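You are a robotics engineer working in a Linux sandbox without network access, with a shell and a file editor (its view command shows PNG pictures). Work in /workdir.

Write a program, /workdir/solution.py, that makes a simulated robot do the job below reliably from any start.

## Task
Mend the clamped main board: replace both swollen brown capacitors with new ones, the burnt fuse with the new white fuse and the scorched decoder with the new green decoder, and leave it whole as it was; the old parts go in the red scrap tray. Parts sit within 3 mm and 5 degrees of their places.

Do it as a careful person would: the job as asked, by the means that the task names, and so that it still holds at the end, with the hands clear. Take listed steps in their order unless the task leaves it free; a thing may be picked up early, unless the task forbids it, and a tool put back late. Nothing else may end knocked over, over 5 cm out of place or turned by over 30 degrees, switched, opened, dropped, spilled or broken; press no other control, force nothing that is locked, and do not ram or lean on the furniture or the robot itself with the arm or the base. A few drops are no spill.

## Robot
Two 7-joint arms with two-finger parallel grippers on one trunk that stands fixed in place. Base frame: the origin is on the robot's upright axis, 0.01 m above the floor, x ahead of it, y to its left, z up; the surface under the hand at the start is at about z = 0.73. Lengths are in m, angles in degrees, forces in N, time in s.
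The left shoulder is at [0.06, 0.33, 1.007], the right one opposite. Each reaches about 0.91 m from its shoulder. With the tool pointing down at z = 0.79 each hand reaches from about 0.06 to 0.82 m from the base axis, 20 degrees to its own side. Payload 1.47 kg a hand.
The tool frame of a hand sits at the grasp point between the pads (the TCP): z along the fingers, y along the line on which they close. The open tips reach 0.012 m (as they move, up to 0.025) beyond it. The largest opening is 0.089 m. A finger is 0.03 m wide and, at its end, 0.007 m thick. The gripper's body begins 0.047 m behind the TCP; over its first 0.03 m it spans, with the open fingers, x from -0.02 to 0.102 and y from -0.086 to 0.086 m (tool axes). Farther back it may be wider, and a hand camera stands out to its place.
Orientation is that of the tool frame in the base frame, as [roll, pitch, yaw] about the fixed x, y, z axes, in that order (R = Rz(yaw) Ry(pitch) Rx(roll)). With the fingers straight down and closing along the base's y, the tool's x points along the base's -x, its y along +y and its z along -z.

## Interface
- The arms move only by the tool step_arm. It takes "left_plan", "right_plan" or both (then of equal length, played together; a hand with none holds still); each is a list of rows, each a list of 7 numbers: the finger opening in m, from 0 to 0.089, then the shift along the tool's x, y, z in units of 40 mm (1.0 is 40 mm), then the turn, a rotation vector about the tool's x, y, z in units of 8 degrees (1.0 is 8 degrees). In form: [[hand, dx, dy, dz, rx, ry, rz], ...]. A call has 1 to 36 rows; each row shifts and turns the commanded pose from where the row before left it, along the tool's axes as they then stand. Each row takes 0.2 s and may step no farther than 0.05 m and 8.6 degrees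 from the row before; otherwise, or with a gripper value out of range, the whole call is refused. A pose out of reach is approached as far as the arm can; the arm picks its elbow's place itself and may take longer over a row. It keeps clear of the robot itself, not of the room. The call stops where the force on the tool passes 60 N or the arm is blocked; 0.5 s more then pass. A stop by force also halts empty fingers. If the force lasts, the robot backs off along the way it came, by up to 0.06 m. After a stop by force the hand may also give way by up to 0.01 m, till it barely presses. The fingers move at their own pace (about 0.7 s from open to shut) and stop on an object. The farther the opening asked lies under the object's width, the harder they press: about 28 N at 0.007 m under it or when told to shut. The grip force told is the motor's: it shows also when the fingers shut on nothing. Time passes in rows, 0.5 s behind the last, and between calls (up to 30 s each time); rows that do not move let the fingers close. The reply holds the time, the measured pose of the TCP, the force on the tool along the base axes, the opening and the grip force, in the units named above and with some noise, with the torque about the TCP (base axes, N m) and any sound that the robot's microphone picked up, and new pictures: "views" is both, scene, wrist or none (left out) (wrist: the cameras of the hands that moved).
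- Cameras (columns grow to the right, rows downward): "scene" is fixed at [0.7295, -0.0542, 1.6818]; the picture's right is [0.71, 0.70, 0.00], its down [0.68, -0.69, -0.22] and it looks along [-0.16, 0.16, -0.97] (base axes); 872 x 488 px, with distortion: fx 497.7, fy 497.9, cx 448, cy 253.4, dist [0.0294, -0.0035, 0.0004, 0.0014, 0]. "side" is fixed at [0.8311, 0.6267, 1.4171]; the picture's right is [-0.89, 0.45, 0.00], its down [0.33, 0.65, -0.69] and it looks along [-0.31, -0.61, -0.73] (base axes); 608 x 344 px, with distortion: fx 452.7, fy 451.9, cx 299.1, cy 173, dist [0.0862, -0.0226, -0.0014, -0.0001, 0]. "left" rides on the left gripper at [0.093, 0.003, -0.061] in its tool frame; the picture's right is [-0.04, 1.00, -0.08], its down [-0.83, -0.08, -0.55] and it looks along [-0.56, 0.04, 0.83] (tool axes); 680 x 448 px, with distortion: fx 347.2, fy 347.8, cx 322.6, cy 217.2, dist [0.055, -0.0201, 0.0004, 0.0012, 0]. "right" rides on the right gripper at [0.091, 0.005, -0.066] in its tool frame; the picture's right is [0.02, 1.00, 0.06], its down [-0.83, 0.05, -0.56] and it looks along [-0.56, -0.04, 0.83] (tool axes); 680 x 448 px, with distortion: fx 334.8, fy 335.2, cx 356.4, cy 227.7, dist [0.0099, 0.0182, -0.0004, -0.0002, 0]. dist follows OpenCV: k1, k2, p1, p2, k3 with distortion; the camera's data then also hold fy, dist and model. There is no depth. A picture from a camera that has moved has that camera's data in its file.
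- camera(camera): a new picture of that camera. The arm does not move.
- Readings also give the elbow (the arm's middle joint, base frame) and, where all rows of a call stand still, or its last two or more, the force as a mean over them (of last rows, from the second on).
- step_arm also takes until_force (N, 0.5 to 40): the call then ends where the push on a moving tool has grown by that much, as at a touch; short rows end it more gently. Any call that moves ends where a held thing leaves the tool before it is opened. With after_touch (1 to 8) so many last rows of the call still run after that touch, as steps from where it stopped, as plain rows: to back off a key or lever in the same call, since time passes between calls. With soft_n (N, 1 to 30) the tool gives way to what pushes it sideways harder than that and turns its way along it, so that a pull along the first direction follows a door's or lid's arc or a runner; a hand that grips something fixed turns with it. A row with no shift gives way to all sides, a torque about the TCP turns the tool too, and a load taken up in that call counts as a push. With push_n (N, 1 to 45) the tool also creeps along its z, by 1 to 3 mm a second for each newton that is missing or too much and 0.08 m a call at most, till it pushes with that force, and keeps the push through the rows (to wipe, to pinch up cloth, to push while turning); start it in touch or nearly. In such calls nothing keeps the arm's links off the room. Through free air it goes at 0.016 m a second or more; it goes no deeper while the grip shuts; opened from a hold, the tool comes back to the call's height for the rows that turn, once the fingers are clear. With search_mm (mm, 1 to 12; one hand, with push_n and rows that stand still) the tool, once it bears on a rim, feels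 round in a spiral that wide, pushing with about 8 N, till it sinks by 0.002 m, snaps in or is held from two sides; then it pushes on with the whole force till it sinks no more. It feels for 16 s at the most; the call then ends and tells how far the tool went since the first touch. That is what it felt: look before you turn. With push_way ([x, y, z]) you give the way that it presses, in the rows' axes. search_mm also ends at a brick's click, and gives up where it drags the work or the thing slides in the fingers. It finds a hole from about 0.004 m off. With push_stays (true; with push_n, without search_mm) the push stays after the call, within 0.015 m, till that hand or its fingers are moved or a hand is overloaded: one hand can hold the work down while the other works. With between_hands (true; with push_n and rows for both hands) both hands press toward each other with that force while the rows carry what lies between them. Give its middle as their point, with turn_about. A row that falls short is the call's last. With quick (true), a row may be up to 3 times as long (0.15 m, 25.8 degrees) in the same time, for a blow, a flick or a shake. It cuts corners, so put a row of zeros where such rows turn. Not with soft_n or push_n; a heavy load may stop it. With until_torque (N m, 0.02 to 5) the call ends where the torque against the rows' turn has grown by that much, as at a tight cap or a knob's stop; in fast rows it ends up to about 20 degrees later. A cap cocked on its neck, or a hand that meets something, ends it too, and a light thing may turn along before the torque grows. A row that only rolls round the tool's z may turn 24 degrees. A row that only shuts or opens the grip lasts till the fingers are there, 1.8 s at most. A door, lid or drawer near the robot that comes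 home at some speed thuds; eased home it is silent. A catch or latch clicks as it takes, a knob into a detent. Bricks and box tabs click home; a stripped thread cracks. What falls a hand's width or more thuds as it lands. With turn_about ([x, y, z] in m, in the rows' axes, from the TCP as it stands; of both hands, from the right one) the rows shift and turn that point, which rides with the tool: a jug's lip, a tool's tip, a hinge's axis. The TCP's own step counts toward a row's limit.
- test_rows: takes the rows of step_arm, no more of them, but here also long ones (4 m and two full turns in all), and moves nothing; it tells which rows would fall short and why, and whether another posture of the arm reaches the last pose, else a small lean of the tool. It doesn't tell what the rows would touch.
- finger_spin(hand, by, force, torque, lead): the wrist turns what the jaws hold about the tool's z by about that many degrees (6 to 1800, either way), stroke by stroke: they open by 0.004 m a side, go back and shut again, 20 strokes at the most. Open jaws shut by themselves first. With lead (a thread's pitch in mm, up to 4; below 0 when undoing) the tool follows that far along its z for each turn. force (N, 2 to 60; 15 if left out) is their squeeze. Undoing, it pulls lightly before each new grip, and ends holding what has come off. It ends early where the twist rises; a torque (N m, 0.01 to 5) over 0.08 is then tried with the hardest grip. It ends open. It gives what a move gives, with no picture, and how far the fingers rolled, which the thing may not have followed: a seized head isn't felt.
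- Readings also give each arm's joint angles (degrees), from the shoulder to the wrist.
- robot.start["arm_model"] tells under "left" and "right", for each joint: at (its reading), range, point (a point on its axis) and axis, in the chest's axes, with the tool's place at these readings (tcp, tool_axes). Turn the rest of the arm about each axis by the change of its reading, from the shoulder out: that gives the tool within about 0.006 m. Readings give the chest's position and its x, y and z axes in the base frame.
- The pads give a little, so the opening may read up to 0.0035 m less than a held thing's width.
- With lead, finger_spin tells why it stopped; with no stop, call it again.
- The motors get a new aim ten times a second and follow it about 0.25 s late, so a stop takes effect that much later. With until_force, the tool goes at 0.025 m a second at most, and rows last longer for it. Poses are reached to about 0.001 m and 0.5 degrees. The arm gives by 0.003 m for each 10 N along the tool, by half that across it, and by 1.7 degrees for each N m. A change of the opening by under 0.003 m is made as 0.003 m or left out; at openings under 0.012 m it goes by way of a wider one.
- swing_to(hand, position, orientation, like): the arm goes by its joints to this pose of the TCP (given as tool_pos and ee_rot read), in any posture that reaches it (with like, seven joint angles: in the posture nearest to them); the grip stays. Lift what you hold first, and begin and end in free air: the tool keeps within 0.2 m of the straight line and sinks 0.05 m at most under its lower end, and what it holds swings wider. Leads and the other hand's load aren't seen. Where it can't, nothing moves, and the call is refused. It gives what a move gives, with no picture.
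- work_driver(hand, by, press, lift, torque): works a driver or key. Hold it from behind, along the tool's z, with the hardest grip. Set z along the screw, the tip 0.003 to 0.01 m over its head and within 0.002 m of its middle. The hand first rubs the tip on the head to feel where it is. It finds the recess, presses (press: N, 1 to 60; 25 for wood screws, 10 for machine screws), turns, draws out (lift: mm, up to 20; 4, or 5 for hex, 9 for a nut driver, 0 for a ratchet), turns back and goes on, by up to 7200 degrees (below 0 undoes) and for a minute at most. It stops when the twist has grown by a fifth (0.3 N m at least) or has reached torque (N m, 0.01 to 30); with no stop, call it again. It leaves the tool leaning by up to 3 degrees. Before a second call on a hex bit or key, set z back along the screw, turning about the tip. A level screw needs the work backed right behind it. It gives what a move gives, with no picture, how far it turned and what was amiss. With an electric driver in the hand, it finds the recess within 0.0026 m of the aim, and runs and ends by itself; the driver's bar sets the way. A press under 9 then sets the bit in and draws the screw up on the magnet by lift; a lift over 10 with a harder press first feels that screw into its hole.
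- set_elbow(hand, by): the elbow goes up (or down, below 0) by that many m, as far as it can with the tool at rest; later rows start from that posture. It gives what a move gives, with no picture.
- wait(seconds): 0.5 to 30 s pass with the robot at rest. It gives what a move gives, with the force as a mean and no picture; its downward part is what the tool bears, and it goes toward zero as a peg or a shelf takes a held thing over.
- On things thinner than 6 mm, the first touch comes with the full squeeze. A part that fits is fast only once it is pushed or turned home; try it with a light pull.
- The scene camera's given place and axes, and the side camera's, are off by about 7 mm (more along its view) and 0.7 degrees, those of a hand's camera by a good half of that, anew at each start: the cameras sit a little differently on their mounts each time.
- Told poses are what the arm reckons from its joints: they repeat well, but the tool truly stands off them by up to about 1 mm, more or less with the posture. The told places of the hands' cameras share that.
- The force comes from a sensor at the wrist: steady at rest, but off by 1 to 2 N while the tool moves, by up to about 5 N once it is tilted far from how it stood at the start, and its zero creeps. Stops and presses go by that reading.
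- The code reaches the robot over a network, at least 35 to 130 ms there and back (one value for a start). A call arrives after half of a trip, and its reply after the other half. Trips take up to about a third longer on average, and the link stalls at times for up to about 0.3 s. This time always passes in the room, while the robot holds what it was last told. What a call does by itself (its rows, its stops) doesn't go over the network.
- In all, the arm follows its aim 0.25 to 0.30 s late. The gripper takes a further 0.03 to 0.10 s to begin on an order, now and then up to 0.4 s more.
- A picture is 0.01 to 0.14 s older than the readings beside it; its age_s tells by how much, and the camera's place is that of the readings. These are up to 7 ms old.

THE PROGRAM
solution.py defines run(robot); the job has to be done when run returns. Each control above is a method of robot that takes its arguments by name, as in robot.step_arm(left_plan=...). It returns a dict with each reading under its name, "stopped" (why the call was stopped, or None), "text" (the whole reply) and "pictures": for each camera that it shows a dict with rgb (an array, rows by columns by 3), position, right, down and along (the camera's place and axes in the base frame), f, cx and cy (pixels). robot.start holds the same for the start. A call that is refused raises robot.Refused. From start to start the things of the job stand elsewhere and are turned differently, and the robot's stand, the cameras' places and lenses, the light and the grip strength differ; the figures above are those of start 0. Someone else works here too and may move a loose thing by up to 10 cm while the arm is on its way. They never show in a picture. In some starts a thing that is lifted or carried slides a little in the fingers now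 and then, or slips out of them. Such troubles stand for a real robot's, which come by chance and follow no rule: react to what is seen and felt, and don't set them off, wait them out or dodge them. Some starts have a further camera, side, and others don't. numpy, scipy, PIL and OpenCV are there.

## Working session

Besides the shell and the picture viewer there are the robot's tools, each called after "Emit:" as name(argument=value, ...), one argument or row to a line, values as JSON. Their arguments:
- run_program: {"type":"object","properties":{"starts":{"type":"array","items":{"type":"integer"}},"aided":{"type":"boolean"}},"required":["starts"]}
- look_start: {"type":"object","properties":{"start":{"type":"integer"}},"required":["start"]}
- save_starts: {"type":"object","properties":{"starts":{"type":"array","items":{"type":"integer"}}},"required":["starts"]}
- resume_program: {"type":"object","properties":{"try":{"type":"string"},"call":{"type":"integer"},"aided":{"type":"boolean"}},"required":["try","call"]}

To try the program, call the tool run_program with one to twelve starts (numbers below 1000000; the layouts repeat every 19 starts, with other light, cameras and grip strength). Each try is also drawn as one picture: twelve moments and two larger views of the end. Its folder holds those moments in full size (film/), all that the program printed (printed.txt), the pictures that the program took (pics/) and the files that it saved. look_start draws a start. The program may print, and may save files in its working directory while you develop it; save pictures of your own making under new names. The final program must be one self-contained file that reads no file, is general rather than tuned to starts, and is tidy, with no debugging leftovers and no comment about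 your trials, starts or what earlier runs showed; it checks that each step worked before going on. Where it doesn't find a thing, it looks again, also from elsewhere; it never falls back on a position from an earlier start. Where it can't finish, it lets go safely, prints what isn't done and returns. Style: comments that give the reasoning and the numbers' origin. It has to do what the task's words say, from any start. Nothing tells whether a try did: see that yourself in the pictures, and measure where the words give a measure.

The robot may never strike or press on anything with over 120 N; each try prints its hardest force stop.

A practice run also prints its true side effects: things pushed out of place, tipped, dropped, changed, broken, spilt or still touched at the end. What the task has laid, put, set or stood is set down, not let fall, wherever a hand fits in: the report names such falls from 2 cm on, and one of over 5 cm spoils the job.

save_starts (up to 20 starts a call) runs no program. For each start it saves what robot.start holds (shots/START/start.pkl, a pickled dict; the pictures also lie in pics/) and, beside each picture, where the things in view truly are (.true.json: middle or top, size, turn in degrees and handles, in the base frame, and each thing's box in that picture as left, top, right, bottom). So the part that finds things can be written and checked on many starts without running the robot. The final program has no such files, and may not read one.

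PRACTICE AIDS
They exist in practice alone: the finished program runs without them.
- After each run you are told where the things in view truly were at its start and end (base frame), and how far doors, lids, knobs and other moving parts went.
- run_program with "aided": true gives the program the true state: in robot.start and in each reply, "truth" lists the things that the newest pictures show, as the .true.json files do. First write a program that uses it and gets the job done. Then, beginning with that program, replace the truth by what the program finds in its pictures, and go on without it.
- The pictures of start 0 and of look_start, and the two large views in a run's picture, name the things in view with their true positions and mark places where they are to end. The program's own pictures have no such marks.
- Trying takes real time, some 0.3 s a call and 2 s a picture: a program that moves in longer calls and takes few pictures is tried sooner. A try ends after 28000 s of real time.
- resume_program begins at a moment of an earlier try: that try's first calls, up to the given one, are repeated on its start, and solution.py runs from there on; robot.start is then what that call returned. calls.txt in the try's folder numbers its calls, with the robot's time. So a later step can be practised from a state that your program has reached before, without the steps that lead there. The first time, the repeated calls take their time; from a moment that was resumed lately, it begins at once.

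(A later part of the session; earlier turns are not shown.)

View /workdir/pics/m.png

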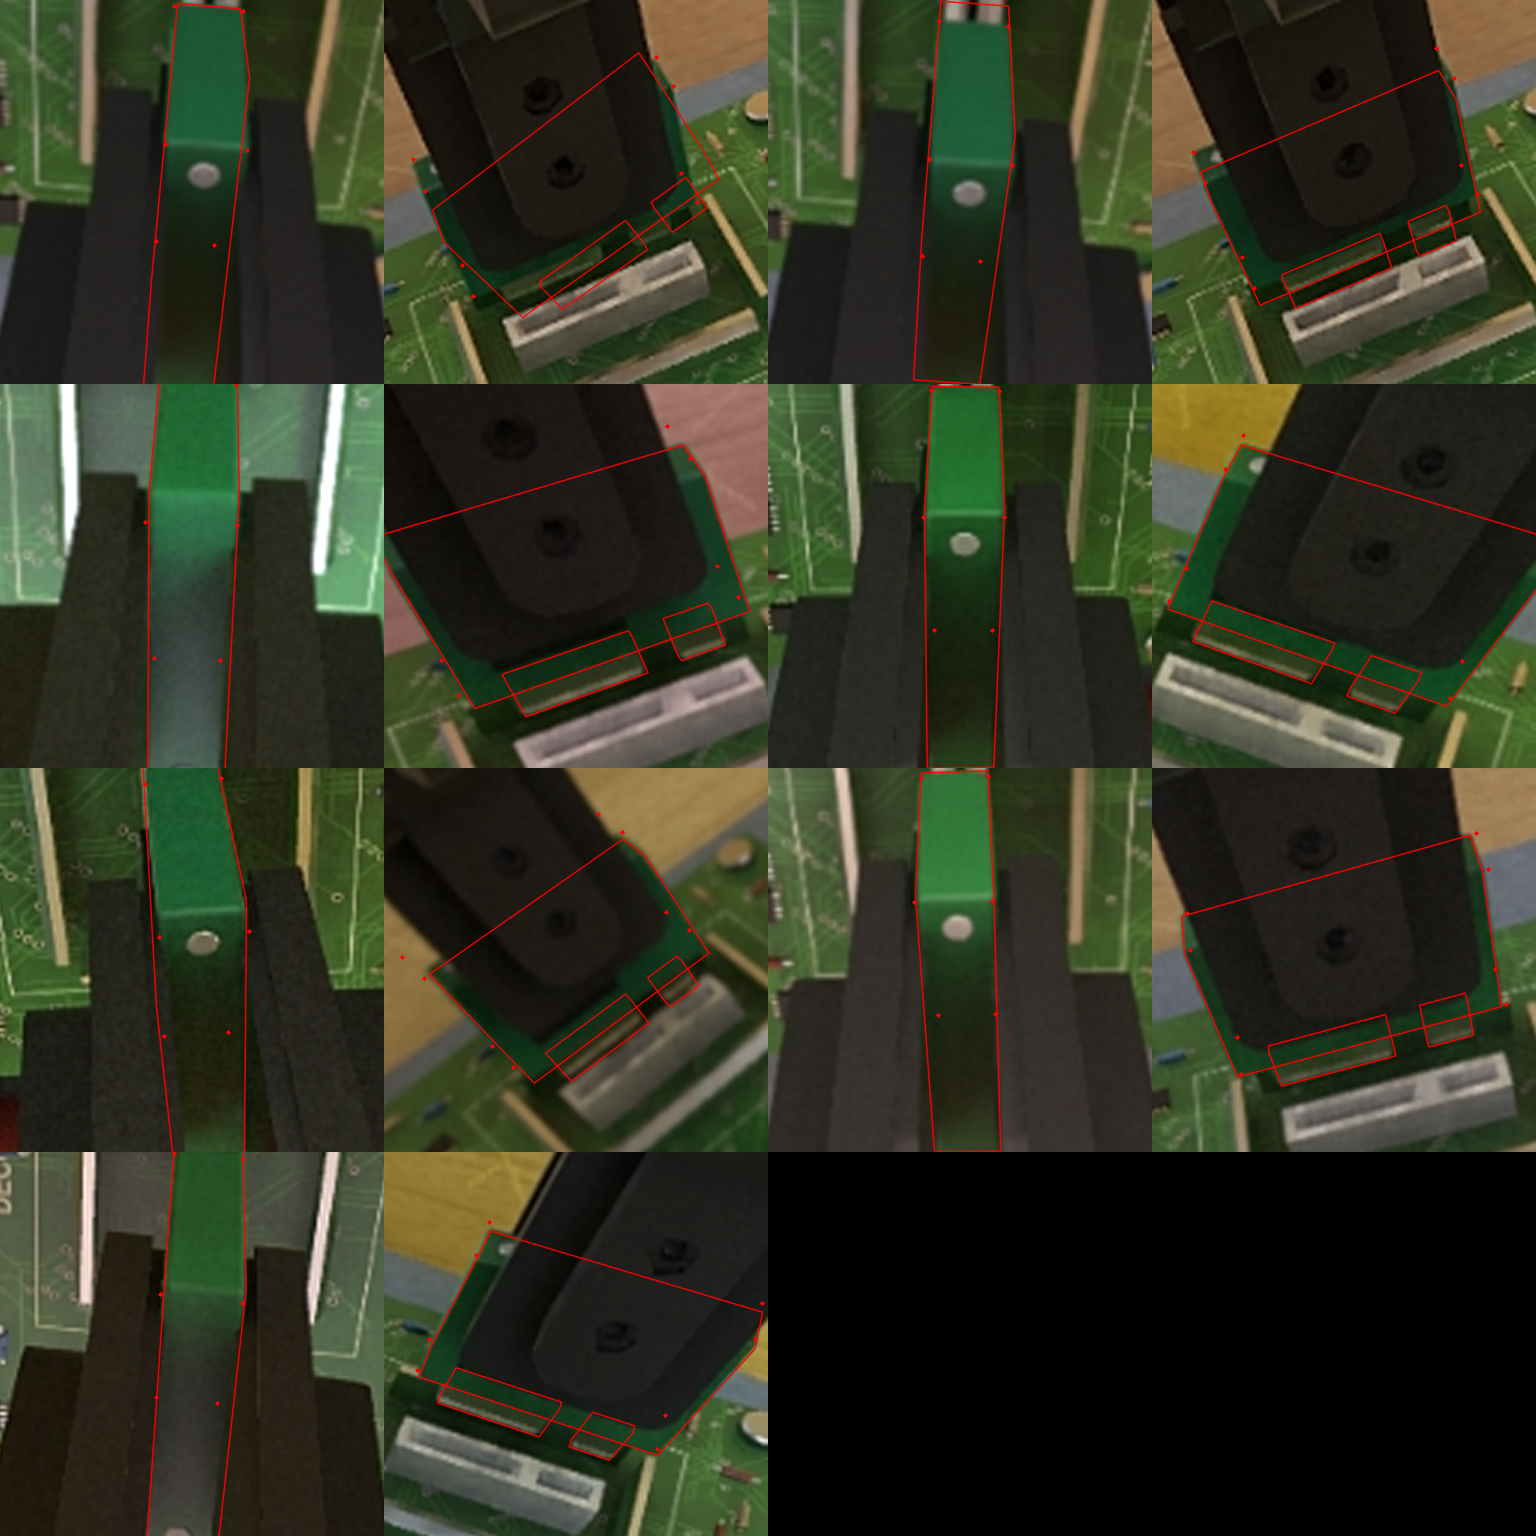

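```bash
cd /workdir && wc -l src/*.py && cat build.sh && cat src/a_geometry.py src/b1_vision.py
```

```text
   174 src/a_geometry.py
   311 src/b1_vision.py
   248 src/b2_parts.py
   130 src/b3_bench.py
   234 src/c_arm.py
   874 src/d_job.py
  1971 total
cd /workdir; if [ "$1" = final ]; then cat src/*.py > solution.py; else cat src/*.py dev/log.py > solution.py; fi; python -c "import ast;ast.parse(open('solution.py').read())"; python -m pyflakes solution.py 2>/dev/null | head
import itertools
from contextlib import suppress
from functools import lru_cache

import cv2
import numpy as np
from scipy import ndimage
from scipy.spatial.distance import cdist
from scipy.spatial.transform import Rotation

MM = 0.001
X, Y, Z = np.eye(3)


class Failed(Exception):
    """A step did not work; the message says which."""


# ---------------------------------------------------------------- geometry
# A pose is a 4 x 4 matrix. Angles are in degrees.

def unit(v):
    v = np.asarray(v, float)
    return v / np.linalg.norm(v, axis=-1, keepdims=True)


def pose(rotation=np.eye(3), place=(0, 0, 0)):
    t = np.eye(4)
    t[:3, :3], t[:3, 3] = rotation[:3, :3], place
    return t


def shift(by):
    return pose(place=by)


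def turn(axis, angle):
    """The rotation about a unit axis, by Rodrigues' formula."""
    x, y, z = axis
    cross = np.array([[0, -z, y], [z, 0, -x], [-y, x, 0]])
    a = np.radians(angle)
    return pose(np.eye(3) + np.sin(a) * cross + (1 - np.cos(a)) * cross @ cross)


def nudge(six):
    """The pose for a shift in mm and a rotation vector in degrees."""
    return pose(Rotation.from_rotvec(six[3:6], degrees=True).as_matrix(), np.asarray(six[:3]) * MM)


def inverse(t):
    return pose(t[:3, :3].T, -t[:3, :3].T @ t[:3, 3])


def apply(t, points):
    return np.asarray(points, float) @ t[:3, :3].T + t[:3, 3]


def frame(z, y, place=(0, 0, 0)):
    """The pose with this z axis whose y axis is as near to y as it can be."""
    z = unit(z)
    x = unit(np.cross(y, z))
    return pose(np.column_stack([x, np.cross(z, x), z]), place)


def turn_between(a, b):
    """The rotation vector that takes pose a to pose b, in a's axes."""
    return Rotation.from_matrix(a[:3, :3].T @ b[:3, :3]).as_rotvec(degrees=True)


def blend(a, b, share):
    turned = a @ nudge(np.r_[0, 0, 0, turn_between(a, b) * share])
    return pose(turned, a[:3, 3] + (b[:3, 3] - a[:3, 3]) * share)


def heading(v):
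    return np.degrees(np.arctan2(v[1], v[0]))


def apart(a, b):
    """The distance and the angle between two poses."""
    return np.linalg.norm(a[:3, 3] - b[:3, 3]), np.linalg.norm(turn_between(a, b))


def moved(t, six):
    """A pose shifted and turned on the spot, along and about the axes of its parent frame."""
    return shift(t[:3, 3]) @ nudge(six) @ pose(t)


def beyond(t, half, points):
    """How far points lie beyond the edge of a rectangle about pose t; below 0 over it."""
    return (np.abs(apply(inverse(t), points)[..., :2]) - half).max(-1)


class Box:
    """A box from corner lo to corner hi in the frame t."""

    def __init__(self, t, lo, hi):
        lo, hi = np.minimum(lo, hi), np.maximum(lo, hi)
        self.t, self.half = t @ shift((lo + hi) / 2), (hi - lo) / 2

    def distance(self, points):
        """From each point to the surface; below 0 inside."""
        out = np.abs((points - self.t[:3, 3]) @ self.t[:3, :3]) - self.half
        return np.linalg.norm(np.maximum(out, 0), axis=-1) + np.minimum(out.max(-1), 0)

    def between(self, eye, points):
        """Whether the box cuts the line of sight from the eye to each point."""
        start, way = (eye - self.t[:3, 3]) @ self.t[:3, :3], (points - eye) @ self.t[:3, :3] + 1e-12
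        a, b = (-self.half - start) / way, (self.half - start) / way
        return np.maximum(np.minimum(a, b).max(-1), 0.1) < np.minimum(np.maximum(a, b).min(-1), 1)

    def widened(self, by):
        return Box(self.t, -self.half - [by, by, 0], self.half + [by, by, 0])

    def corners(self):
        return apply(self.t, np.array(list(itertools.product((-1, 1), repeat=3))) * self.half)

    def surface(self, step):
        axes = [np.linspace(-1, 1, int(np.ceil(2 * h / step)) + 1) for h in self.half]
        grid = np.stack(np.meshgrid(*axes), -1).reshape(-1, 3)
        return apply(self.t, grid[np.abs(grid).max(1) == 1] * self.half)


# ---------------------------------------------------------------- the hand

OPEN = 0.089
FINGER_HALF_WIDTH = 0.015


def tip(opening):
    """How far the finger tips stand beyond the TCP. The fingers swing on 54.8 mm links, which
    stand straight at 18 mm of opening; the ends of this arc are the data sheet's 12 and 25 mm."""
    return 0.0246 - 0.0548 + np.sqrt(0.0548 ** 2 - (opening / 2 - 0.009) ** 2)


def lowest_point(opening, tilt):
    """The middle of the finger tips, or if the hand is tilted, their lower corner."""
    return np.array([-FINGER_HALF_WIDTH * np.sign(tilt), 0, tip(opening)])


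def hand_boxes(t, opening):
    """The gripper's outline in mm: first both finger ends and both fingers, then what is behind."""
    inner, end = opening / 2 / MM, tip(opening) / MM
    boxes = []
    for wide, near, far, back, front in ((15.3, 0, 7, 10, 0), (16, 0, 13.5, 41, 10), (15, 3, 24, 72, 41),
                                         (8, 20, 38, 72, 50), (8, 35, 52, 90, 60)):
        boxes += [((-wide, s * (inner + near), end - back), (wide, s * (inner + far), end - front)) for s in (-1, 1)]
    boxes += [((-28, -55, -80), (28, 55, -47)), ((-40, -55, -170), (40, 55, -80)),      # body
              ((-62, -20, -123), (-30, 20, -80)), ((-55, -55, -300), (55, 55, -170)),   # plug, wrist
              ((68, -22, -104), (112, 22, -56)), ((30, -6, -130), (80, 6, -85))]        # camera, bracket
    return [Box(t, np.array(lo) * MM, np.array(hi) * MM) for lo, hi in boxes]


@lru_cache(None)
def hand_skin(opening):
    boxes = hand_boxes(pose(), opening)
    return np.vstack([box.surface(0.005 if i < 4 else 0.014) for i, box in enumerate(boxes)])


def hand_clear(t, opening, boxes, by=0.0):
    """Whether a hand at pose t keeps that far from all the boxes. A few points are tried first."""
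    skin = apply(t, hand_skin(round(opening, 3)))
    return all(box.distance(points).min() > by for points in (skin[::17], skin) for box in boxes)


def pointing_down(yaw, tilt=0, roll=0):
    """Fingers down, the camera on the side that yaw names. Tilt swings the tips toward that side
    (the camera rises), roll swings them along the line on which they close."""
    return turn(Z, yaw) @ turn(X, 180) @ turn(Y, tilt) @ turn(X, roll)


def placed(attitude, tool_point, place):
    """The pose with this attitude that brings a point of the tool to a place."""
    return pose(attitude, place - attitude[:3, :3] @ tool_point)


# ---------------------------------------------------------------- pictures

class View:
    """A picture with its camera. `hands` are the boxes of the hands, which may hide things in it."""

    def __init__(self, picture, hands=(), correction=np.zeros(6)):
        self.rgb = cv2.GaussianBlur(np.float32(picture["rgb"]), (0, 0), 0.6)
        self.lens = np.array([[picture["f"], 0, picture["cx"]], [0, picture.get("fy", picture["f"]), picture["cy"]],
                              [0, 0, 1]])
        self.dist = np.array(picture.get("dist", np.zeros(5)), float)
        self.t = frame(picture["along"], picture["down"], picture["position"]) @ nudge(correction)
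        self.hands = hands

    def project(self, points):
        local = (points - self.t[:3, 3]) @ self.t[:3, :3]
        x, y = np.moveaxis(local[..., :2] / np.maximum(local[..., 2:], MM), -1, 0)
        k1, k2, p1, p2, k3 = self.dist
        r2 = np.minimum(x * x + y * y, 2)      # past the picture's corners the polynomial would fold back
        gain = 1 + r2 * (k1 + r2 * (k2 + r2 * k3)) + 2 * np.clip(p1 * y + p2 * x, -0.1, 0.1)
        return np.stack([x * gain + p2 * r2, y * gain + p1 * r2], -1) * np.diag(self.lens)[:2] + self.lens[:2, 2]

    def colours(self, pixels):
        pixels = np.float32(pixels)
        flat = pixels.reshape(len(pixels), -1, 2)
        found = cv2.remap(self.rgb, flat, None, cv2.INTER_LINEAR, borderMode=cv2.BORDER_REPLICATE)
        return found.reshape(*pixels.shape[:-1], 3)

    def sees(self, points, boxes=()):
        """Which points lie in the picture, with no hand and none of the boxes in front of them."""
        pixels = self.project(points)
        seen = np.all((pixels > 3) & (pixels < np.array(self.rgb.shape[1::-1]) - 4), -1)
        for box in (*self.hands, *boxes):
            seen[seen] = ~box.between(self.t[:3, 3], points[seen])
        return seen

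    def ground(self, points, boxes=()):
        """The colours on a grid that lies behind the hands and boxes, and which points are in sight."""
        free = np.ones(self.rgb.shape[:2], np.uint8)
        for box in (*self.hands, *boxes):
            if apply(inverse(self.t), box.corners())[:, 2].min() > 0.01:
                cv2.fillConvexPoly(free, cv2.convexHull(np.int32(self.project(box.corners()))), 0)
        pixels = np.float32(self.project(points))
        return self.colours(pixels), cv2.remap(free, pixels, None, cv2.INTER_NEAREST) > 0


def grid(t, half_x, half_y, step):
    """Points on the xy plane of a pose: x grows with the column, y with the row."""
    x, y = np.meshgrid(*(np.arange(-round(half / step), round(half / step) + 1) * step for half in (half_x, half_y)))
    return apply(t, np.stack([x, y, 0 * x], -1))


# A tone maps colours to a number that is high on one kind of thing. Hues are taken as shares of the
# brightness, so shade hardly changes them; the 30 counts added calm the grain in dark places.

def ramp(value, low, high):
    return np.clip((value - low) / (high - low), 0, 1)


def excess(rgb, channel):
    """By how much one colour outweighs both others."""
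    return (rgb[..., channel] - np.maximum(rgb[..., channel - 1], rgb[..., channel - 2])) / (rgb.sum(-1) + 30)


def green(rgb):
    return ramp(excess(rgb, 1), -0.03, 0.17)     # the slate mat has about 0, board and decoder 0.2


def blue(rgb):
    return ramp(excess(rgb, 2), 0.02, 0.2)       # the mat has up to 0.05, a capacitor 0.15 to 0.35


def red(rgb):
    """Red and pink, but not the orange of a wooden table, whose green lies midway."""
    r, g, b = np.moveaxis(rgb, -1, 0)
    return ramp((r - g - np.maximum(g - b, 0)) / (r + g + b + 30), 0, 0.3)


def cool(rgb):
    """The slate mat against the wooden table."""
    return ramp((rgb[..., 2] - rgb[..., 0]) / (rgb.sum(-1) + 30), -0.14, -0.03)


def white(rgb):
    return np.log(rgb.min(-1) + 15)


def dark(rgb):
    return -np.log(rgb.mean(-1) + 20)


def resembles(rgb, sample):
    """Where the colour is that of most of the sample, be it in half shade."""
    if not len(sample):
        return np.zeros(rgb.shape[:-1], bool)
    ratio = np.log((rgb + 20) / (np.median(sample, 0) + 20))
    return (np.ptp(ratio, axis=-1) < 0.22) & (abs(ratio.mean(-1)) < 0.6)


def strip_mean(image, angle, length, width, along=0, across=0):
    """At each pixel, the mean over a turned rectangle that lies so far along and across from it."""
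    size = int(np.hypot(length / 2 + abs(along), width / 2 + abs(across))) + 1
    x, y = np.moveaxis(grid(turn(Z, -angle), size, size, 1)[..., :2], -1, 0)
    kernel = ramp(length / 2 - abs(x - along), -0.5, 0.5) * ramp(width / 2 - abs(y - across), -0.5, 0.5)
    return cv2.filter2D(np.float32(image), -1, np.float32(kernel / kernel.sum()))


def patch_score(image, angle, length, width):
    """How much a rectangle stands out from a rim around it that is a third of its width wide."""
    inside = strip_mean(image, angle, length, width)
    outer = length + width / 1.5, width + width / 1.5
    share = length * width / np.prod(outer)
    return inside - 0.8 * (strip_mean(image, angle, *outer) - share * inside) / (1 - share)


def ridge_score(image, angle, length, width):
    """How much both halves of a thin bar stand out from each of its sides and ends. A mere step in
    brightness or a longer line gets nothing."""
    halves = [strip_mean(image, angle, length / 2, width * 0.8, along=s * length / 4) for s in (-1, 1)]
    around = [strip_mean(image, angle, length / 2, width, along=a * length / 4, across=s * 1.3 * width)
              for a in (-1, 1) for s in (-1, 1)]
    around += [strip_mean(image, angle, 1.5 * width, width, along=s * (length / 2 + 1.3 * width)) for s in (-1, 1)]
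    return (np.minimum(*halves) + np.mean(halves, 0)) / 2 - np.max(around, 0)


def best_rectangles(image, points, size, scorer=patch_score, allowed=True, count=1, angles=range(0, 180, 10)):
    """The best places and headings for a rectangle in a level map, as (score, pose)."""
    step = np.linalg.norm(points[0, 1, :2] - points[0, 0, :2])
    scores = np.array([scorer(image, angle, *np.divide(size, step)) for angle in angles])
    best, found = scores.max(0) * allowed, []
    for _ in range(count):
        row, column = np.unravel_index(best.argmax(), best.shape)
        found.append((best[row, column], pose(turn(Z, angles[scores[:, row, column].argmax()]), points[row, column])))
        best[np.linalg.norm(points - points[row, column], axis=-1) < 0.7 * size[0]] = -1
    return found


# ---------------------------------------------------------------- fitting outlines

def block(lo, hi):
    """The corners of a box given in mm."""
    return Box(pose(), np.multiply(lo, MM), np.multiply(hi, MM)).corners()


def drum(radius, bottom, top):
    """Points on both rims of an upright cylinder given in mm."""
    angles = np.radians(np.arange(0, 360, 10))
    return np.array([[radius * np.cos(a), radius * np.sin(a), z] for z in (bottom, top) for a in angles]) * MM


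def scaled(t, k):
    return t @ np.diag([k, k, k, 1])


class Outline:
    """The outline of a convex solid in one view; place(x) is its pose for the unknowns x. An edge is
    where the tone falls. To the share `any_step`, any change of colour counts instead: that is
    sharper than a hue, and also serves for metal, which may be brighter or darker than its ground."""

    def __init__(self, view, solid, tone, place, any_step=0.0, behind=()):
        self.view, self.solid, self.tone, self.place = view, solid, tone, place
        self.any_step, self.behind = any_step, behind

    def pixels(self, x, points):
        return self.view.project(apply(self.place(x), points))

    def edges(self, x):
        """Points in sight on the outline, and beside each a point a little farther round it."""
        corners = self.pixels(x, self.solid)
        ring = cv2.convexHull(np.float32(corners), returnPoints=False)[:, 0]
        ring = np.r_[ring, ring[0]]
        run = np.r_[0, np.cumsum(np.linalg.norm(np.diff(self.solid[ring], axis=0), axis=1))]
        at = (np.arange(90) + 0.5) / 90 * run[-1]
        points, ahead = (np.column_stack([np.interp(at + lead, run, c) for c in self.solid[ring].T])
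                         for lead in (0, 0.05 * MM))
        seen = self.view.sees(apply(self.place(x), points), self.behind)
        return points[seen], ahead[seen]

    def trace(self, x, reach):
        """Search up to `reach` pixels across the outline for the steepest outward fall of the tone.
        Gives the function from the unknowns to the misses in pixels, and a weight for each."""
        points, ahead = self.edges(x)
        if not len(points):
            return lambda x: np.zeros(0), np.zeros(0)
        pixels = self.pixels(x, points)
        along = unit(self.pixels(x, ahead) - pixels)
        out = along[:, ::-1] * [1, -1]
        steps = np.arange(-reach - 4, reach + 4.1, 0.25)
        lines = pixels[:, None] + steps[:, None] * out[:, None]
        rgb = sum(self.view.colours(lines + side * along[:, None]) for side in (-1, 0, 1)) / 3
        sigma = 4 * max(0.9, reach / 8)
        tone, colour = (ndimage.gaussian_filter1d(values, sigma, 1, order=1) * 2.5 * sigma   # a sharp step's height
                        for values in (self.tone(rgb), rgb / (np.linalg.norm(rgb.mean(1), axis=1) + 25)[:, None, None]))
        fall = self.any_step * np.linalg.norm(colour, axis=2) - (1 - self.any_step) * tone
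        best = (fall * ramp(abs(steps), reach + 1, reach) * (1 - 0.3 * (steps / reach) ** 2)).argmax(1)
        rows = np.arange(len(best))
        found, weights = lines[rows, best], ramp(fall[rows, best], 0.04, 0.15)
        return lambda x: ((self.pixels(x, points) - found) * out).sum(1), weights


def fit(outlines, spread, reaches=(12, 6, 3, 2)):
    """The unknowns, each expected within its spread of 0, that lay the outlines on the pictures'
    edges. Also gives the support: the share of the outlines that then has an edge within 2 pixels,
    taken for the direction in which that is worst, so two matching long sides don't hide a slip."""
    spread = np.array(spread, float)
    x = np.zeros(len(spread))
    for reach in reaches:
        traces, weights = zip(*(outline.trace(x, reach) for outline in outlines))
        weights = np.concatenate(weights)
        miss, *nudged = (np.concatenate([trace(x + d) for trace in traces]) for d in (0, *np.diag(spread / 100)))
        slopes, step = (np.array(nudged) - miss) * 100, np.zeros(len(x))
        for tolerance in np.geomspace(2 * reach, max(reach / 4, 1.2), 6):       # stray edges count less and less
            trust = weights / (1 + ((miss + step @ slopes) / tolerance) ** 2) ** 2 / max(1.5, reach / 2) ** 2
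            step = -np.linalg.solve(slopes * trust @ slopes.T + np.eye(len(x)), slopes * trust @ miss + x / spread)
        x = x + step * spread
    good = (weights > 0) & (abs(miss + step @ slopes) < 2)
    borne_out, in_all = (slopes * share @ slopes.T + 4 * np.eye(len(x)) for share in (good, 1))
    return x, min(np.linalg.eigvals(np.linalg.solve(in_all, borne_out)).real.min(), good.sum() / 30)


class Finger(Outline):
    """The edges of a hand's own finger that stand against the background in its camera: the pad's
    tip, the pad's far edge, the back's near edge and the near corner. Figures are in mm."""

    def __init__(self, view, opening, side, place):
        super().__init__(view, None, dark, place)
        y, z = opening / 2 / MM + 0.2, tip(opening) / MM
        runs = (((-14.9, y, z - 32), (-14.9, y, z - 5), 12), ((-10, y, z - 0.45), (10, y, z - 0.45), 10),
                ((15.1, y + 3, z - 0.9), (15.1, y + 6, z - 0.9), 4), ((15.9, y + 6.8, z - 5), (15.9, y + 6.8, z - 14), 6))
        mirror = np.array([1, side, 1]) * MM
        self.points = np.vstack([np.linspace(a, b, n) for a, b, n in runs]) * mirror
        self.ahead = self.points + 0.01 * side * np.vstack([[np.subtract(b, a)] * n for a, b, n in runs]) * mirror

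    def edges(self, x):
        return self.points, self.ahead


# ---------------------------------------------------------------- printed surfaces

def detail(rgb, seen):
    """The fine detail of a map, with the same contrast in glare as in shade."""
    image = cv2.GaussianBlur(rgb.mean(-1), (0, 0), 0.8)
    seen = cv2.erode(np.float32(seen), np.ones((5, 5)))

    def around(values, sigma):
        return cv2.GaussianBlur(values * seen, (0, 0), sigma) / (cv2.GaussianBlur(seen, (0, 0), sigma) + 1e-3)

    fine = image - around(image, 3)
    return np.clip(fine / np.sqrt(around(fine ** 2, 8) + 4), -2.5, 2.5) * seen


class Print:
    """What is printed on a flat surface, as the first pictures showed it, to find it again by."""

    STEP = 0.4 * MM

    def __init__(self, sightings, half_x, half_y, behind=()):
        self.points = grid(pose(), half_x, half_y, self.STEP)
        images, seen = zip(*(self.map(view, apply(t, self.points), behind) for view, t in sightings))
        self.image = np.float32(np.sum(images, 0) / np.maximum(np.sum(seen, 0), 1))

    @staticmethod
    def map(view, points, behind):
        rgb, seen = view.ground(points, behind)
        return detail(rgb, seen), seen

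    def search(self, view, t, distance, angles, behind=()):
        """The pose, within a distance of t and turned by one of the angles, at which it matches best."""
        radius = np.linalg.norm(self.points[0, 0])
        points = grid(t, distance + radius, distance + radius, self.STEP)
        image = self.map(view, points, behind)[0]

        def match(image, angle, *_):
            turned = np.float32(grid(turn(Z, -angle), radius, radius, self.STEP) - self.points[0, 0]) / self.STEP
            return cv2.filter2D(image, -1, cv2.remap(self.image, turned[..., 0], turned[..., 1], cv2.INTER_LINEAR),
                                borderType=cv2.BORDER_CONSTANT)

        return t @ best_rectangles(image, grid(pose(), *[distance + radius] * 2, self.STEP), (1, 1), match,
                                   angles=angles)[0][1]


class Patches:
    """A print in one view, matched square by square; it is fitted like an Outline. Squares count
    less the farther they are from the focus, so that the fit is best there."""

    def __init__(self, view, printed, place, focus=(0, 0, 0), behind=()):
        self.view, self.printed, self.place, self.focus, self.behind = view, printed, place, focus, behind

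    def trace(self, x, reach):
        known, (half_x, half_y, _), step = self.printed.image, self.printed.points[-1, -1], Print.STEP
        half, margin = min(16, len(known) // 2 - 1), reach + 2
        image, seen = Print.map(self.view, grid(self.place(x), half_x + margin * step, half_y + margin * step, step),
                                self.behind)
        points, found, weights = [], [], []
        for row, column in itertools.product(*(range(half, n - half, min(20, n // 10 + 1)) for n in known.shape)):
            square = known[row - half:row + half + 1, column - half:column + half + 1]
            window = np.s_[row - half:row + half + 2 * margin + 1, column - half:column + half + 2 * margin + 1]
            if seen[window].mean() < 0.8 or square.std() < 0.4:
                continue
            likeness = cv2.matchTemplate(image[window], square, cv2.TM_CCOEFF_NORMED)
            _, best, _, (u, v) = cv2.minMaxLoc(likeness[1:-1, 1:-1])
            peak = [at + 1 - margin + (a - c) / (2 * (a + c - 2 * b) - 1e-6)          # the top of a parabola
                    for at, (a, b, c) in ((u, likeness[v + 1, u:u + 3]), (v, likeness[v:v + 3, u + 1]))]
            point = self.printed.points[row, column]
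            points.append(point)
            found.append(point + np.r_[np.clip(peak, -margin, margin), 0] * step)
            weights.append(2 * ramp(best, 0.45, 0.7) / (1 + (np.linalg.norm((point - self.focus)[:2]) / 0.04) ** 2))
        points = np.reshape(points, (-1, 3))
        pixels = self.view.project(apply(self.place(x), np.reshape(found, (-1, 3))))
        return lambda x: (self.view.project(apply(self.place(x), points)) - pixels).ravel(), np.repeat(weights, 2)
```

```bash
cd /workdir && cat src/b2_parts.py
```

```text
# ---------------------------------------------------------------- the parts
# All things of the job share one scale k, which is measured on the board. The sizes here are in mm
# at k = 1, read off close-up pictures. A part's frame lies at its body's middle and is parallel to
# the board's when the part is seated.

class Grip:
    """A hand's pose on a part, the part's width between the pads, and a cost: lower is better."""

    def __init__(self, t, width, cost):
        self.t, self.width, self.cost = t, width, cost
        self.around = []        # boxes that the open fingers have to pass

    def on(self, t):
        return Grip(t @ self.t, self.width, self.cost)

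    def clear(self, boxes, play):
        """Whether the hand is free, both shut on the part and open by that much more."""
        return hand_clear(self.t, self.width + play, self.around + boxes) and hand_clear(self.t, self.width, boxes)


class Kind:
    """A kind of part."""

    PRONG_LENGTH = 5.1
    lying = pose()          # turns it onto its side, with its longest extent along x
    prongs = ()             # pins or tabs as (x, size along x, size along y); they key it to its socket
    round = False           # whether it may roll about its long axis
    yaw_step, tilts = 180, (0, -10, 10, -20, 20, -30, 30)      # of a hand that holds it at its seat

    def __init__(self, name, tone):
        self.name, self.tone = name, tone
        self.size = np.ptp(self.body, axis=0)
        self.footprint = np.abs(self.lying[:3, :3] @ self.size)
        self.solid = np.vstack([self.body] + [np.array([x * MM, 0, -self.size[2] / 2 - self.PRONG_LENGTH * MM])
                                              for x, _, _ in self.prongs])

    def box(self, t, k):
        return Box(t, -k * (self.size / 2 + bool(self.prongs) * self.PRONG_LENGTH * MM * Z), k * self.size / 2)

    def outlines(self, view, place, k, behind=()):
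        return [Outline(view, self.body * k, self.tone, place, 0.8, behind)]

    def marks(self, view, place, t, k):
        """More outlines for a part near pose t, once it is known which way round it is: its prongs."""
        bottom, body = -self.size[2] / 2 / MM, Box(t, -k * self.size / 2, k * self.size / 2)
        return [Outline(view, k * block((x - size_x / 2, -size_y / 2, bottom - self.PRONG_LENGTH),
                                        (x + size_x / 2, size_y / 2, bottom)), white, place, 1, [body])
                for x, size_x, size_y in self.prongs]

    def roll(self, view, t, k):
        """The turn about its own axis that its outline leaves open; none if it is not round."""
        return pose()

    def refine(self, views, t, k, behind, spread, reaches=(5, 3, 2)):
        """The pose near t that fits the views best, and its support."""
        outlines = [outline for view in views for outline in self.outlines(view, lambda x: moved(t, x), k, behind)]
        x, support = fit(outlines, spread, reaches)
        return moved(t, x), support

    def spot(self, rgb, seen, points, k, count):
        """Likely poses of such parts in a level map, as (score, pose); 1 is a clear find."""
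        likeness = ramp(self.tone(rgb), 0.25, 0.55) * seen
        patches = ndimage.label(likeness > 0.5)[0]
        areas = np.bincount(patches.ravel()) * np.linalg.norm(points[0, 1, :2] - points[0, 0, :2]) ** 2
        likeness *= (patches == 0) | (areas[patches] < 4 * np.prod(self.footprint[:2] * k))      # not the cloth
        return [(score / 0.6, t @ self.lying)
                for score, t in best_rectangles(likeness, points, self.footprint[:2] * k, count=count)]

    def seat_grips(self, k):
        """The ways to hold the part by its top as it goes in or out, in the part's frame."""
        for depth, tilt, yaw in itertools.product(self.depths, self.tilts, range(0, 360, self.yaw_step)):
            attitude = pointing_down(yaw, tilt)
            width = k * np.ptp(self.body @ attitude[:3, 1])
            yield Grip(placed(attitude, tip(width) * Z, (k * self.size[2] / 2 - depth * MM) * Z), width,
                       abs(tilt) / 25 + (self.depths[0] - depth) / 4)

    def flatness(self, t):
        """1 for a part that lies on its side, 0 for one that stands on end or on edge."""
        length, _, thickness = (t @ inverse(self.lying))[2, :3]
        return np.sqrt(max(1 - length ** 2, 0)) if self.round else abs(thickness)

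    def rest_frame(self, t):
        """For a loose part: z upward as far as its shape allows, and x along its longer side."""
        axes = list((t @ inverse(self.lying))[:3, :3].T)
        if self.round and self.flatness(t) > 0.7:
            up = Z - axes[0] * axes[0][2]
        else:
            up = axes.pop(np.abs(axes)[:, 2].argmax())
        return frame(up * up[2], np.cross(up * up[2], axes[0]), t[:3, 3])

    def extent(self, t, k):
        """The box round a loose part, prongs included."""
        corners = apply(inverse(self.rest_frame(t)) @ t, self.solid * k)
        return Box(self.rest_frame(t), corners.min(0), corners.max(0))

    def loose_grip(self, box, yaw, tilt=0, roll=0, slide=0.0, raised=0.0, skew=0):
        """A grip on a loose part with that extent. The middle of the tips, or with a tilt their lower
        corner, lies `slide` from its middle toward the camera, and `reach` less `raised` below it."""
        across, width = pointing_down(yaw + skew, 0, roll), 2 * box.half[1 - yaw // 90 % 2]
        hand = placed(across @ turn(Y, tilt), lowest_point(width, tilt), apply(across, [slide, 0, self.reach * MM - raised]))
        return Grip(box.t @ hand, width, (abs(tilt) + abs(roll) + 3 * abs(skew)) / 40 + (abs(slide) + 3 * raised) / 0.02)

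    def any_grips(self, t, k, skews=(0,)):
        """All ways to lift a loose part; its prongs, or a fuse's ends, give the poorest hold. Pads
        that close askew turn the part to suit them, as long as it fits between them when open."""
        box = self.extent(t, k)
        for yaw, skew, tilt, raised in itertools.product((0, 90, 180, 270), skews, (0, -20, -10, 10, 20, 40), (0, 0.5, 0.8)):
            farthest = max(box.half[yaw // 90 % 2] - 6 * MM + (0 if tilt else FINGER_HALF_WIDTH - MM), 0)
            rolls = (0, -15, 15, -30, 30) if self.round and self.flatness(t) > 0.7 and not yaw % 180 else (0,)
            for roll, slide in itertools.product(rolls, np.unique(np.linspace(-farthest, farthest, 5))):
                grip = self.loose_grip(box, yaw, tilt, roll, slide, raised * self.reach * MM, skew)
                grip.cost += 1.5 * (abs(grip.t[:3, 1] @ t[:3, 2 if self.prongs else 0]) > 0.7)
                grip.around = [box] if skew else []
                yield grip

    def ready_grips(self, t, k):
        """The grips on a loose part from which it can be fitted. A part with prongs is held by the
        11 mm next to them, prongs to the camera, which leaves its top to the other hand."""
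        box = self.extent(t, k)
        yaw = 90 * round(heading(-t[:3, 2] @ box.t[:3, :3]) / 90)
        slide = k * (self.size[2] - self.PRONG_LENGTH * MM) / 2 - 10.5 * MM + FINGER_HALF_WIDTH
        return [self.loose_grip(box, yaw, 0, roll, slide) for roll in ((0, -15, 15) if self.round else (0,))]


class Capacitor(Kind):
    body = np.vstack([drum(7.6, -11.4, 11.4), drum(8.25, -10.75, 10.75)])
    lying, round, prongs = turn(Y, 90), True, ((-3.8, 1, 3), (3.8, 3, 1))
    yaw_step, depths, reach, entry = 30, (14.5, 12), 7, 4.7
    TOP = 11.6      # the level of its bare metal top, which is 13 mm across

    def marks(self, view, place, t, k):
        """The glossy sleeve mirrors the fingers beside it, but the top's edge is always sharp."""
        facing = unit(apply(inverse(t), view.t[:3, 3]))[2] > 0.3
        return [Outline(view, drum(6.5, self.TOP, self.TOP) * k, white, place)] * int(facing)

    def roll(self, view, t, k):
        """The least turn that lays its axes on the cross that is scored in its top."""
        angles = np.arange(-45, 315, 0.5)
        spokes = np.array([(r * np.cos(a), r * np.sin(a), self.TOP) for r in np.linspace(2, 4.5, 6)
                           for a in np.radians(angles)])
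        middles = grid(pose(), 1.2, 1.2, 0.3).reshape(-1, 1, 3)
        rgb = view.colours(view.project(apply(t, (middles + spokes) * k * MM)))
        darkness = dark(rgb).reshape(len(middles), -1, 180).mean(1)       # the four arms are summed
        lines = -ndimage.gaussian_filter1d(darkness, 14, order=2, mode="wrap")
        return turn(Z, angles[lines.max(0).argmax()])


class Decoder(Kind):
    body, lying, prongs = block((-15, -3, -8.4), (15, 3, 8.4)), turn(X, 90), ((-4.3, 13.6, 1.2), (9, 5.2, 1.2))
    depths, reach, entry = (12, 9), 2.6, 2.2


class Cover(Kind):
    body = block((-22.75, -15.9, -13.35), (22.75, 15.9, 13.35))
    yaw_step, depths, entry = 90, (18,), 2.3


class Fuse(Kind):
    body, round, reach, entry = apply(turn(Y, 90), drum(2.25, -12, 12)), True, 2.0, 3.3
    barrel = apply(turn(Y, 90), drum(2.3, -7, 7))

    def outlines(self, view, place, k, behind=()):
        """The barrel has a colour of its own; the end caps mirror their surroundings."""
        return [Outline(view, self.barrel * k, self.tone, place, 0.3, behind),
                Outline(view, self.body * k, self.tone, place, 1, behind)]

    def spot(self, rgb, seen, points, k, count):
        """It may differ little from the table, but nothing else there is a short thin bar."""
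        found = best_rectangles(self.tone(rgb) - 0.7 * red(rgb), points, self.footprint[:2] * k, ridge_score,
                                ndimage.binary_erosion(seen, iterations=3), count)
        return [(score / 0.15, t) for score, t in found]

    def ready_grips(self, t, k):
        """The clips are closer together than a finger is wide, so only a finger's corner fits."""
        return [self.loose_grip(self.extent(t, k), yaw, 40) for yaw in (0, 180)]

    def seat_grips(self, k):
        return self.ready_grips(pose(), k)


CAPACITOR, OLD_CAPACITOR = Capacitor("new capacitor", blue), Capacitor("swollen capacitor", dark)
DECODER, OLD_DECODER = Decoder("new decoder", green), Decoder("scorched decoder", dark)
FUSE, OLD_FUSE = Fuse("new fuse", white), Fuse("burnt fuse", dark)
COVER = Cover("shield cover", white)


def measure_loose(kind, views, guess, k, behind):
    """A loose part's pose and its support. A stripe or a neighbour may have misled the first guess,
    or the part may stand on end or lean on something, so while it fits badly, such poses are tried."""
    fits, flat = [], kind.rest_frame(guess)
    turns = [(turn(Z, yaw), 0) for yaw in (0, 25, -25, 90)] + [(pose(), aside) for aside in (3, -3)]
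    turns += [(turn(Z, yaw) @ turn(axis, angle), 0) for angle in (90, 25, -25) for yaw in (0, 90)
              for axis in ((Y,) if kind.round else (X, Y))]
    for turned, aside in turns:
        lift = np.ptp(apply(turned @ kind.lying, kind.body)[:, 2]) - kind.footprint[2]
        start = flat @ shift((0, aside * MM, k * lift / 2)) @ turned @ kind.lying
        fits.append(kind.refine(views, start, k, behind, (4, 4, 3, 5, 5, 10), (8, 5, 3, 2, 2)))
        if fits[-1][1] > 0.75:
            break
    return max(fits, key=lambda found: found[1])


def keying_evidence(kind, view, t, k):
    """How well a picture shows the prongs, and a capacitor's stripe and top, where pose t puts them."""
    eye, bottom, evidence = apply(inverse(t), view.t[:3, 3]), -kind.size[2] / 2 / MM, 0
    across = unit(np.cross(Z, eye))
    pixel = np.linalg.norm(eye) / view.lens[0, 0] / k / MM

    def colours(points, behind=()):
        points = apply(t, np.asarray(points) * k * MM)
        return view.colours(view.project(points)), view.sees(points, behind)

    body = [Box(t, -k * kind.size / 2, k * kind.size / 2)]
    for x, size_x, size_y in kind.prongs:       # each prong has two long edges
        half = (abs(across[0]) * size_x + abs(across[1]) * size_y) / 2
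        line = np.linspace((x, 0, bottom - 1.5), (x, 0, bottom - 4.5), 6)
        for side in (-across, across):
            (inner, outer), seen = colours([line + side * max(half - 1.5 * pixel, 0),
                                            line + side * (half + 1.5 * pixel)], body)
            contrast = seen.all(0) @ np.log((inner + 15) / (outer + 15)) / len(line)
            evidence += min(np.sqrt(np.mean(contrast ** 2)), 0.8)
    if kind is CAPACITOR:
        # The pale stripe lies on the -x side and is 45 degrees wide. Unlike glare, it has sharp borders.
        for side in (-1, 1):
            outs = np.array([turn(Z, 180 + side * angle)[:3, 0] for angle in np.linspace(16.5, 28.5, 5)])
            lines = np.array([outs * 8.25 + z * Z for z in range(-9, 8, 2)])
            (inner, outer), seen = colours([lines - side * across * 1.2 * pixel, lines + side * across * 1.2 * pixel])
            seen = seen.all((0, 2))
            step = np.max(seen @ np.log((inner[..., 0] + 15) / (outer[..., 0] + 15))) / max(seen.sum(), 1)
            facing = outs[2] @ unit(eye * [1, 1, 0])
            evidence += ramp(facing, 0.3, 0.55) * ramp(seen.sum(), 0, 4) * (2 * ramp(step, 0.1, 0.4) - 1)
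        ring = drum(1, 0, 0)[:36] / MM
        rgb, seen = colours([ring * 8.25 + z * Z for z in range(-9, 10, 3)])
        seen &= ring @ unit(eye * [1, 1, 0]) > 0.35
        end, end_seen = colours(ring * 4 + kind.TOP * np.sign(eye[2]) * Z)
        if abs(eye[2]) > 0.25 * np.linalg.norm(eye) and seen.any() and end_seen.any():
            # In red light the metal top is brighter than the blue sleeve; the underside is not.
            metal = np.log((np.median(end[end_seen, 0]) + 15) / (np.percentile(rgb[seen, 0], 30) + 15))
            evidence += np.sign(eye[2]) * (ramp(metal, 0, 0.5) - 0.5)
    return evidence


def key_turn(kind, sightings, k, step=10):
    """The turn of a part within its own outline that the sightings (view, pose) bear out best."""
    turns = (turn(X, end) @ turn(Z, roll) for end in (0, 180) for roll in range(0, 360, step if kind.round else 180))
    return max(turns, key=lambda turned: sum(keying_evidence(kind, view, t @ turned, k) for view, t in sightings))
```

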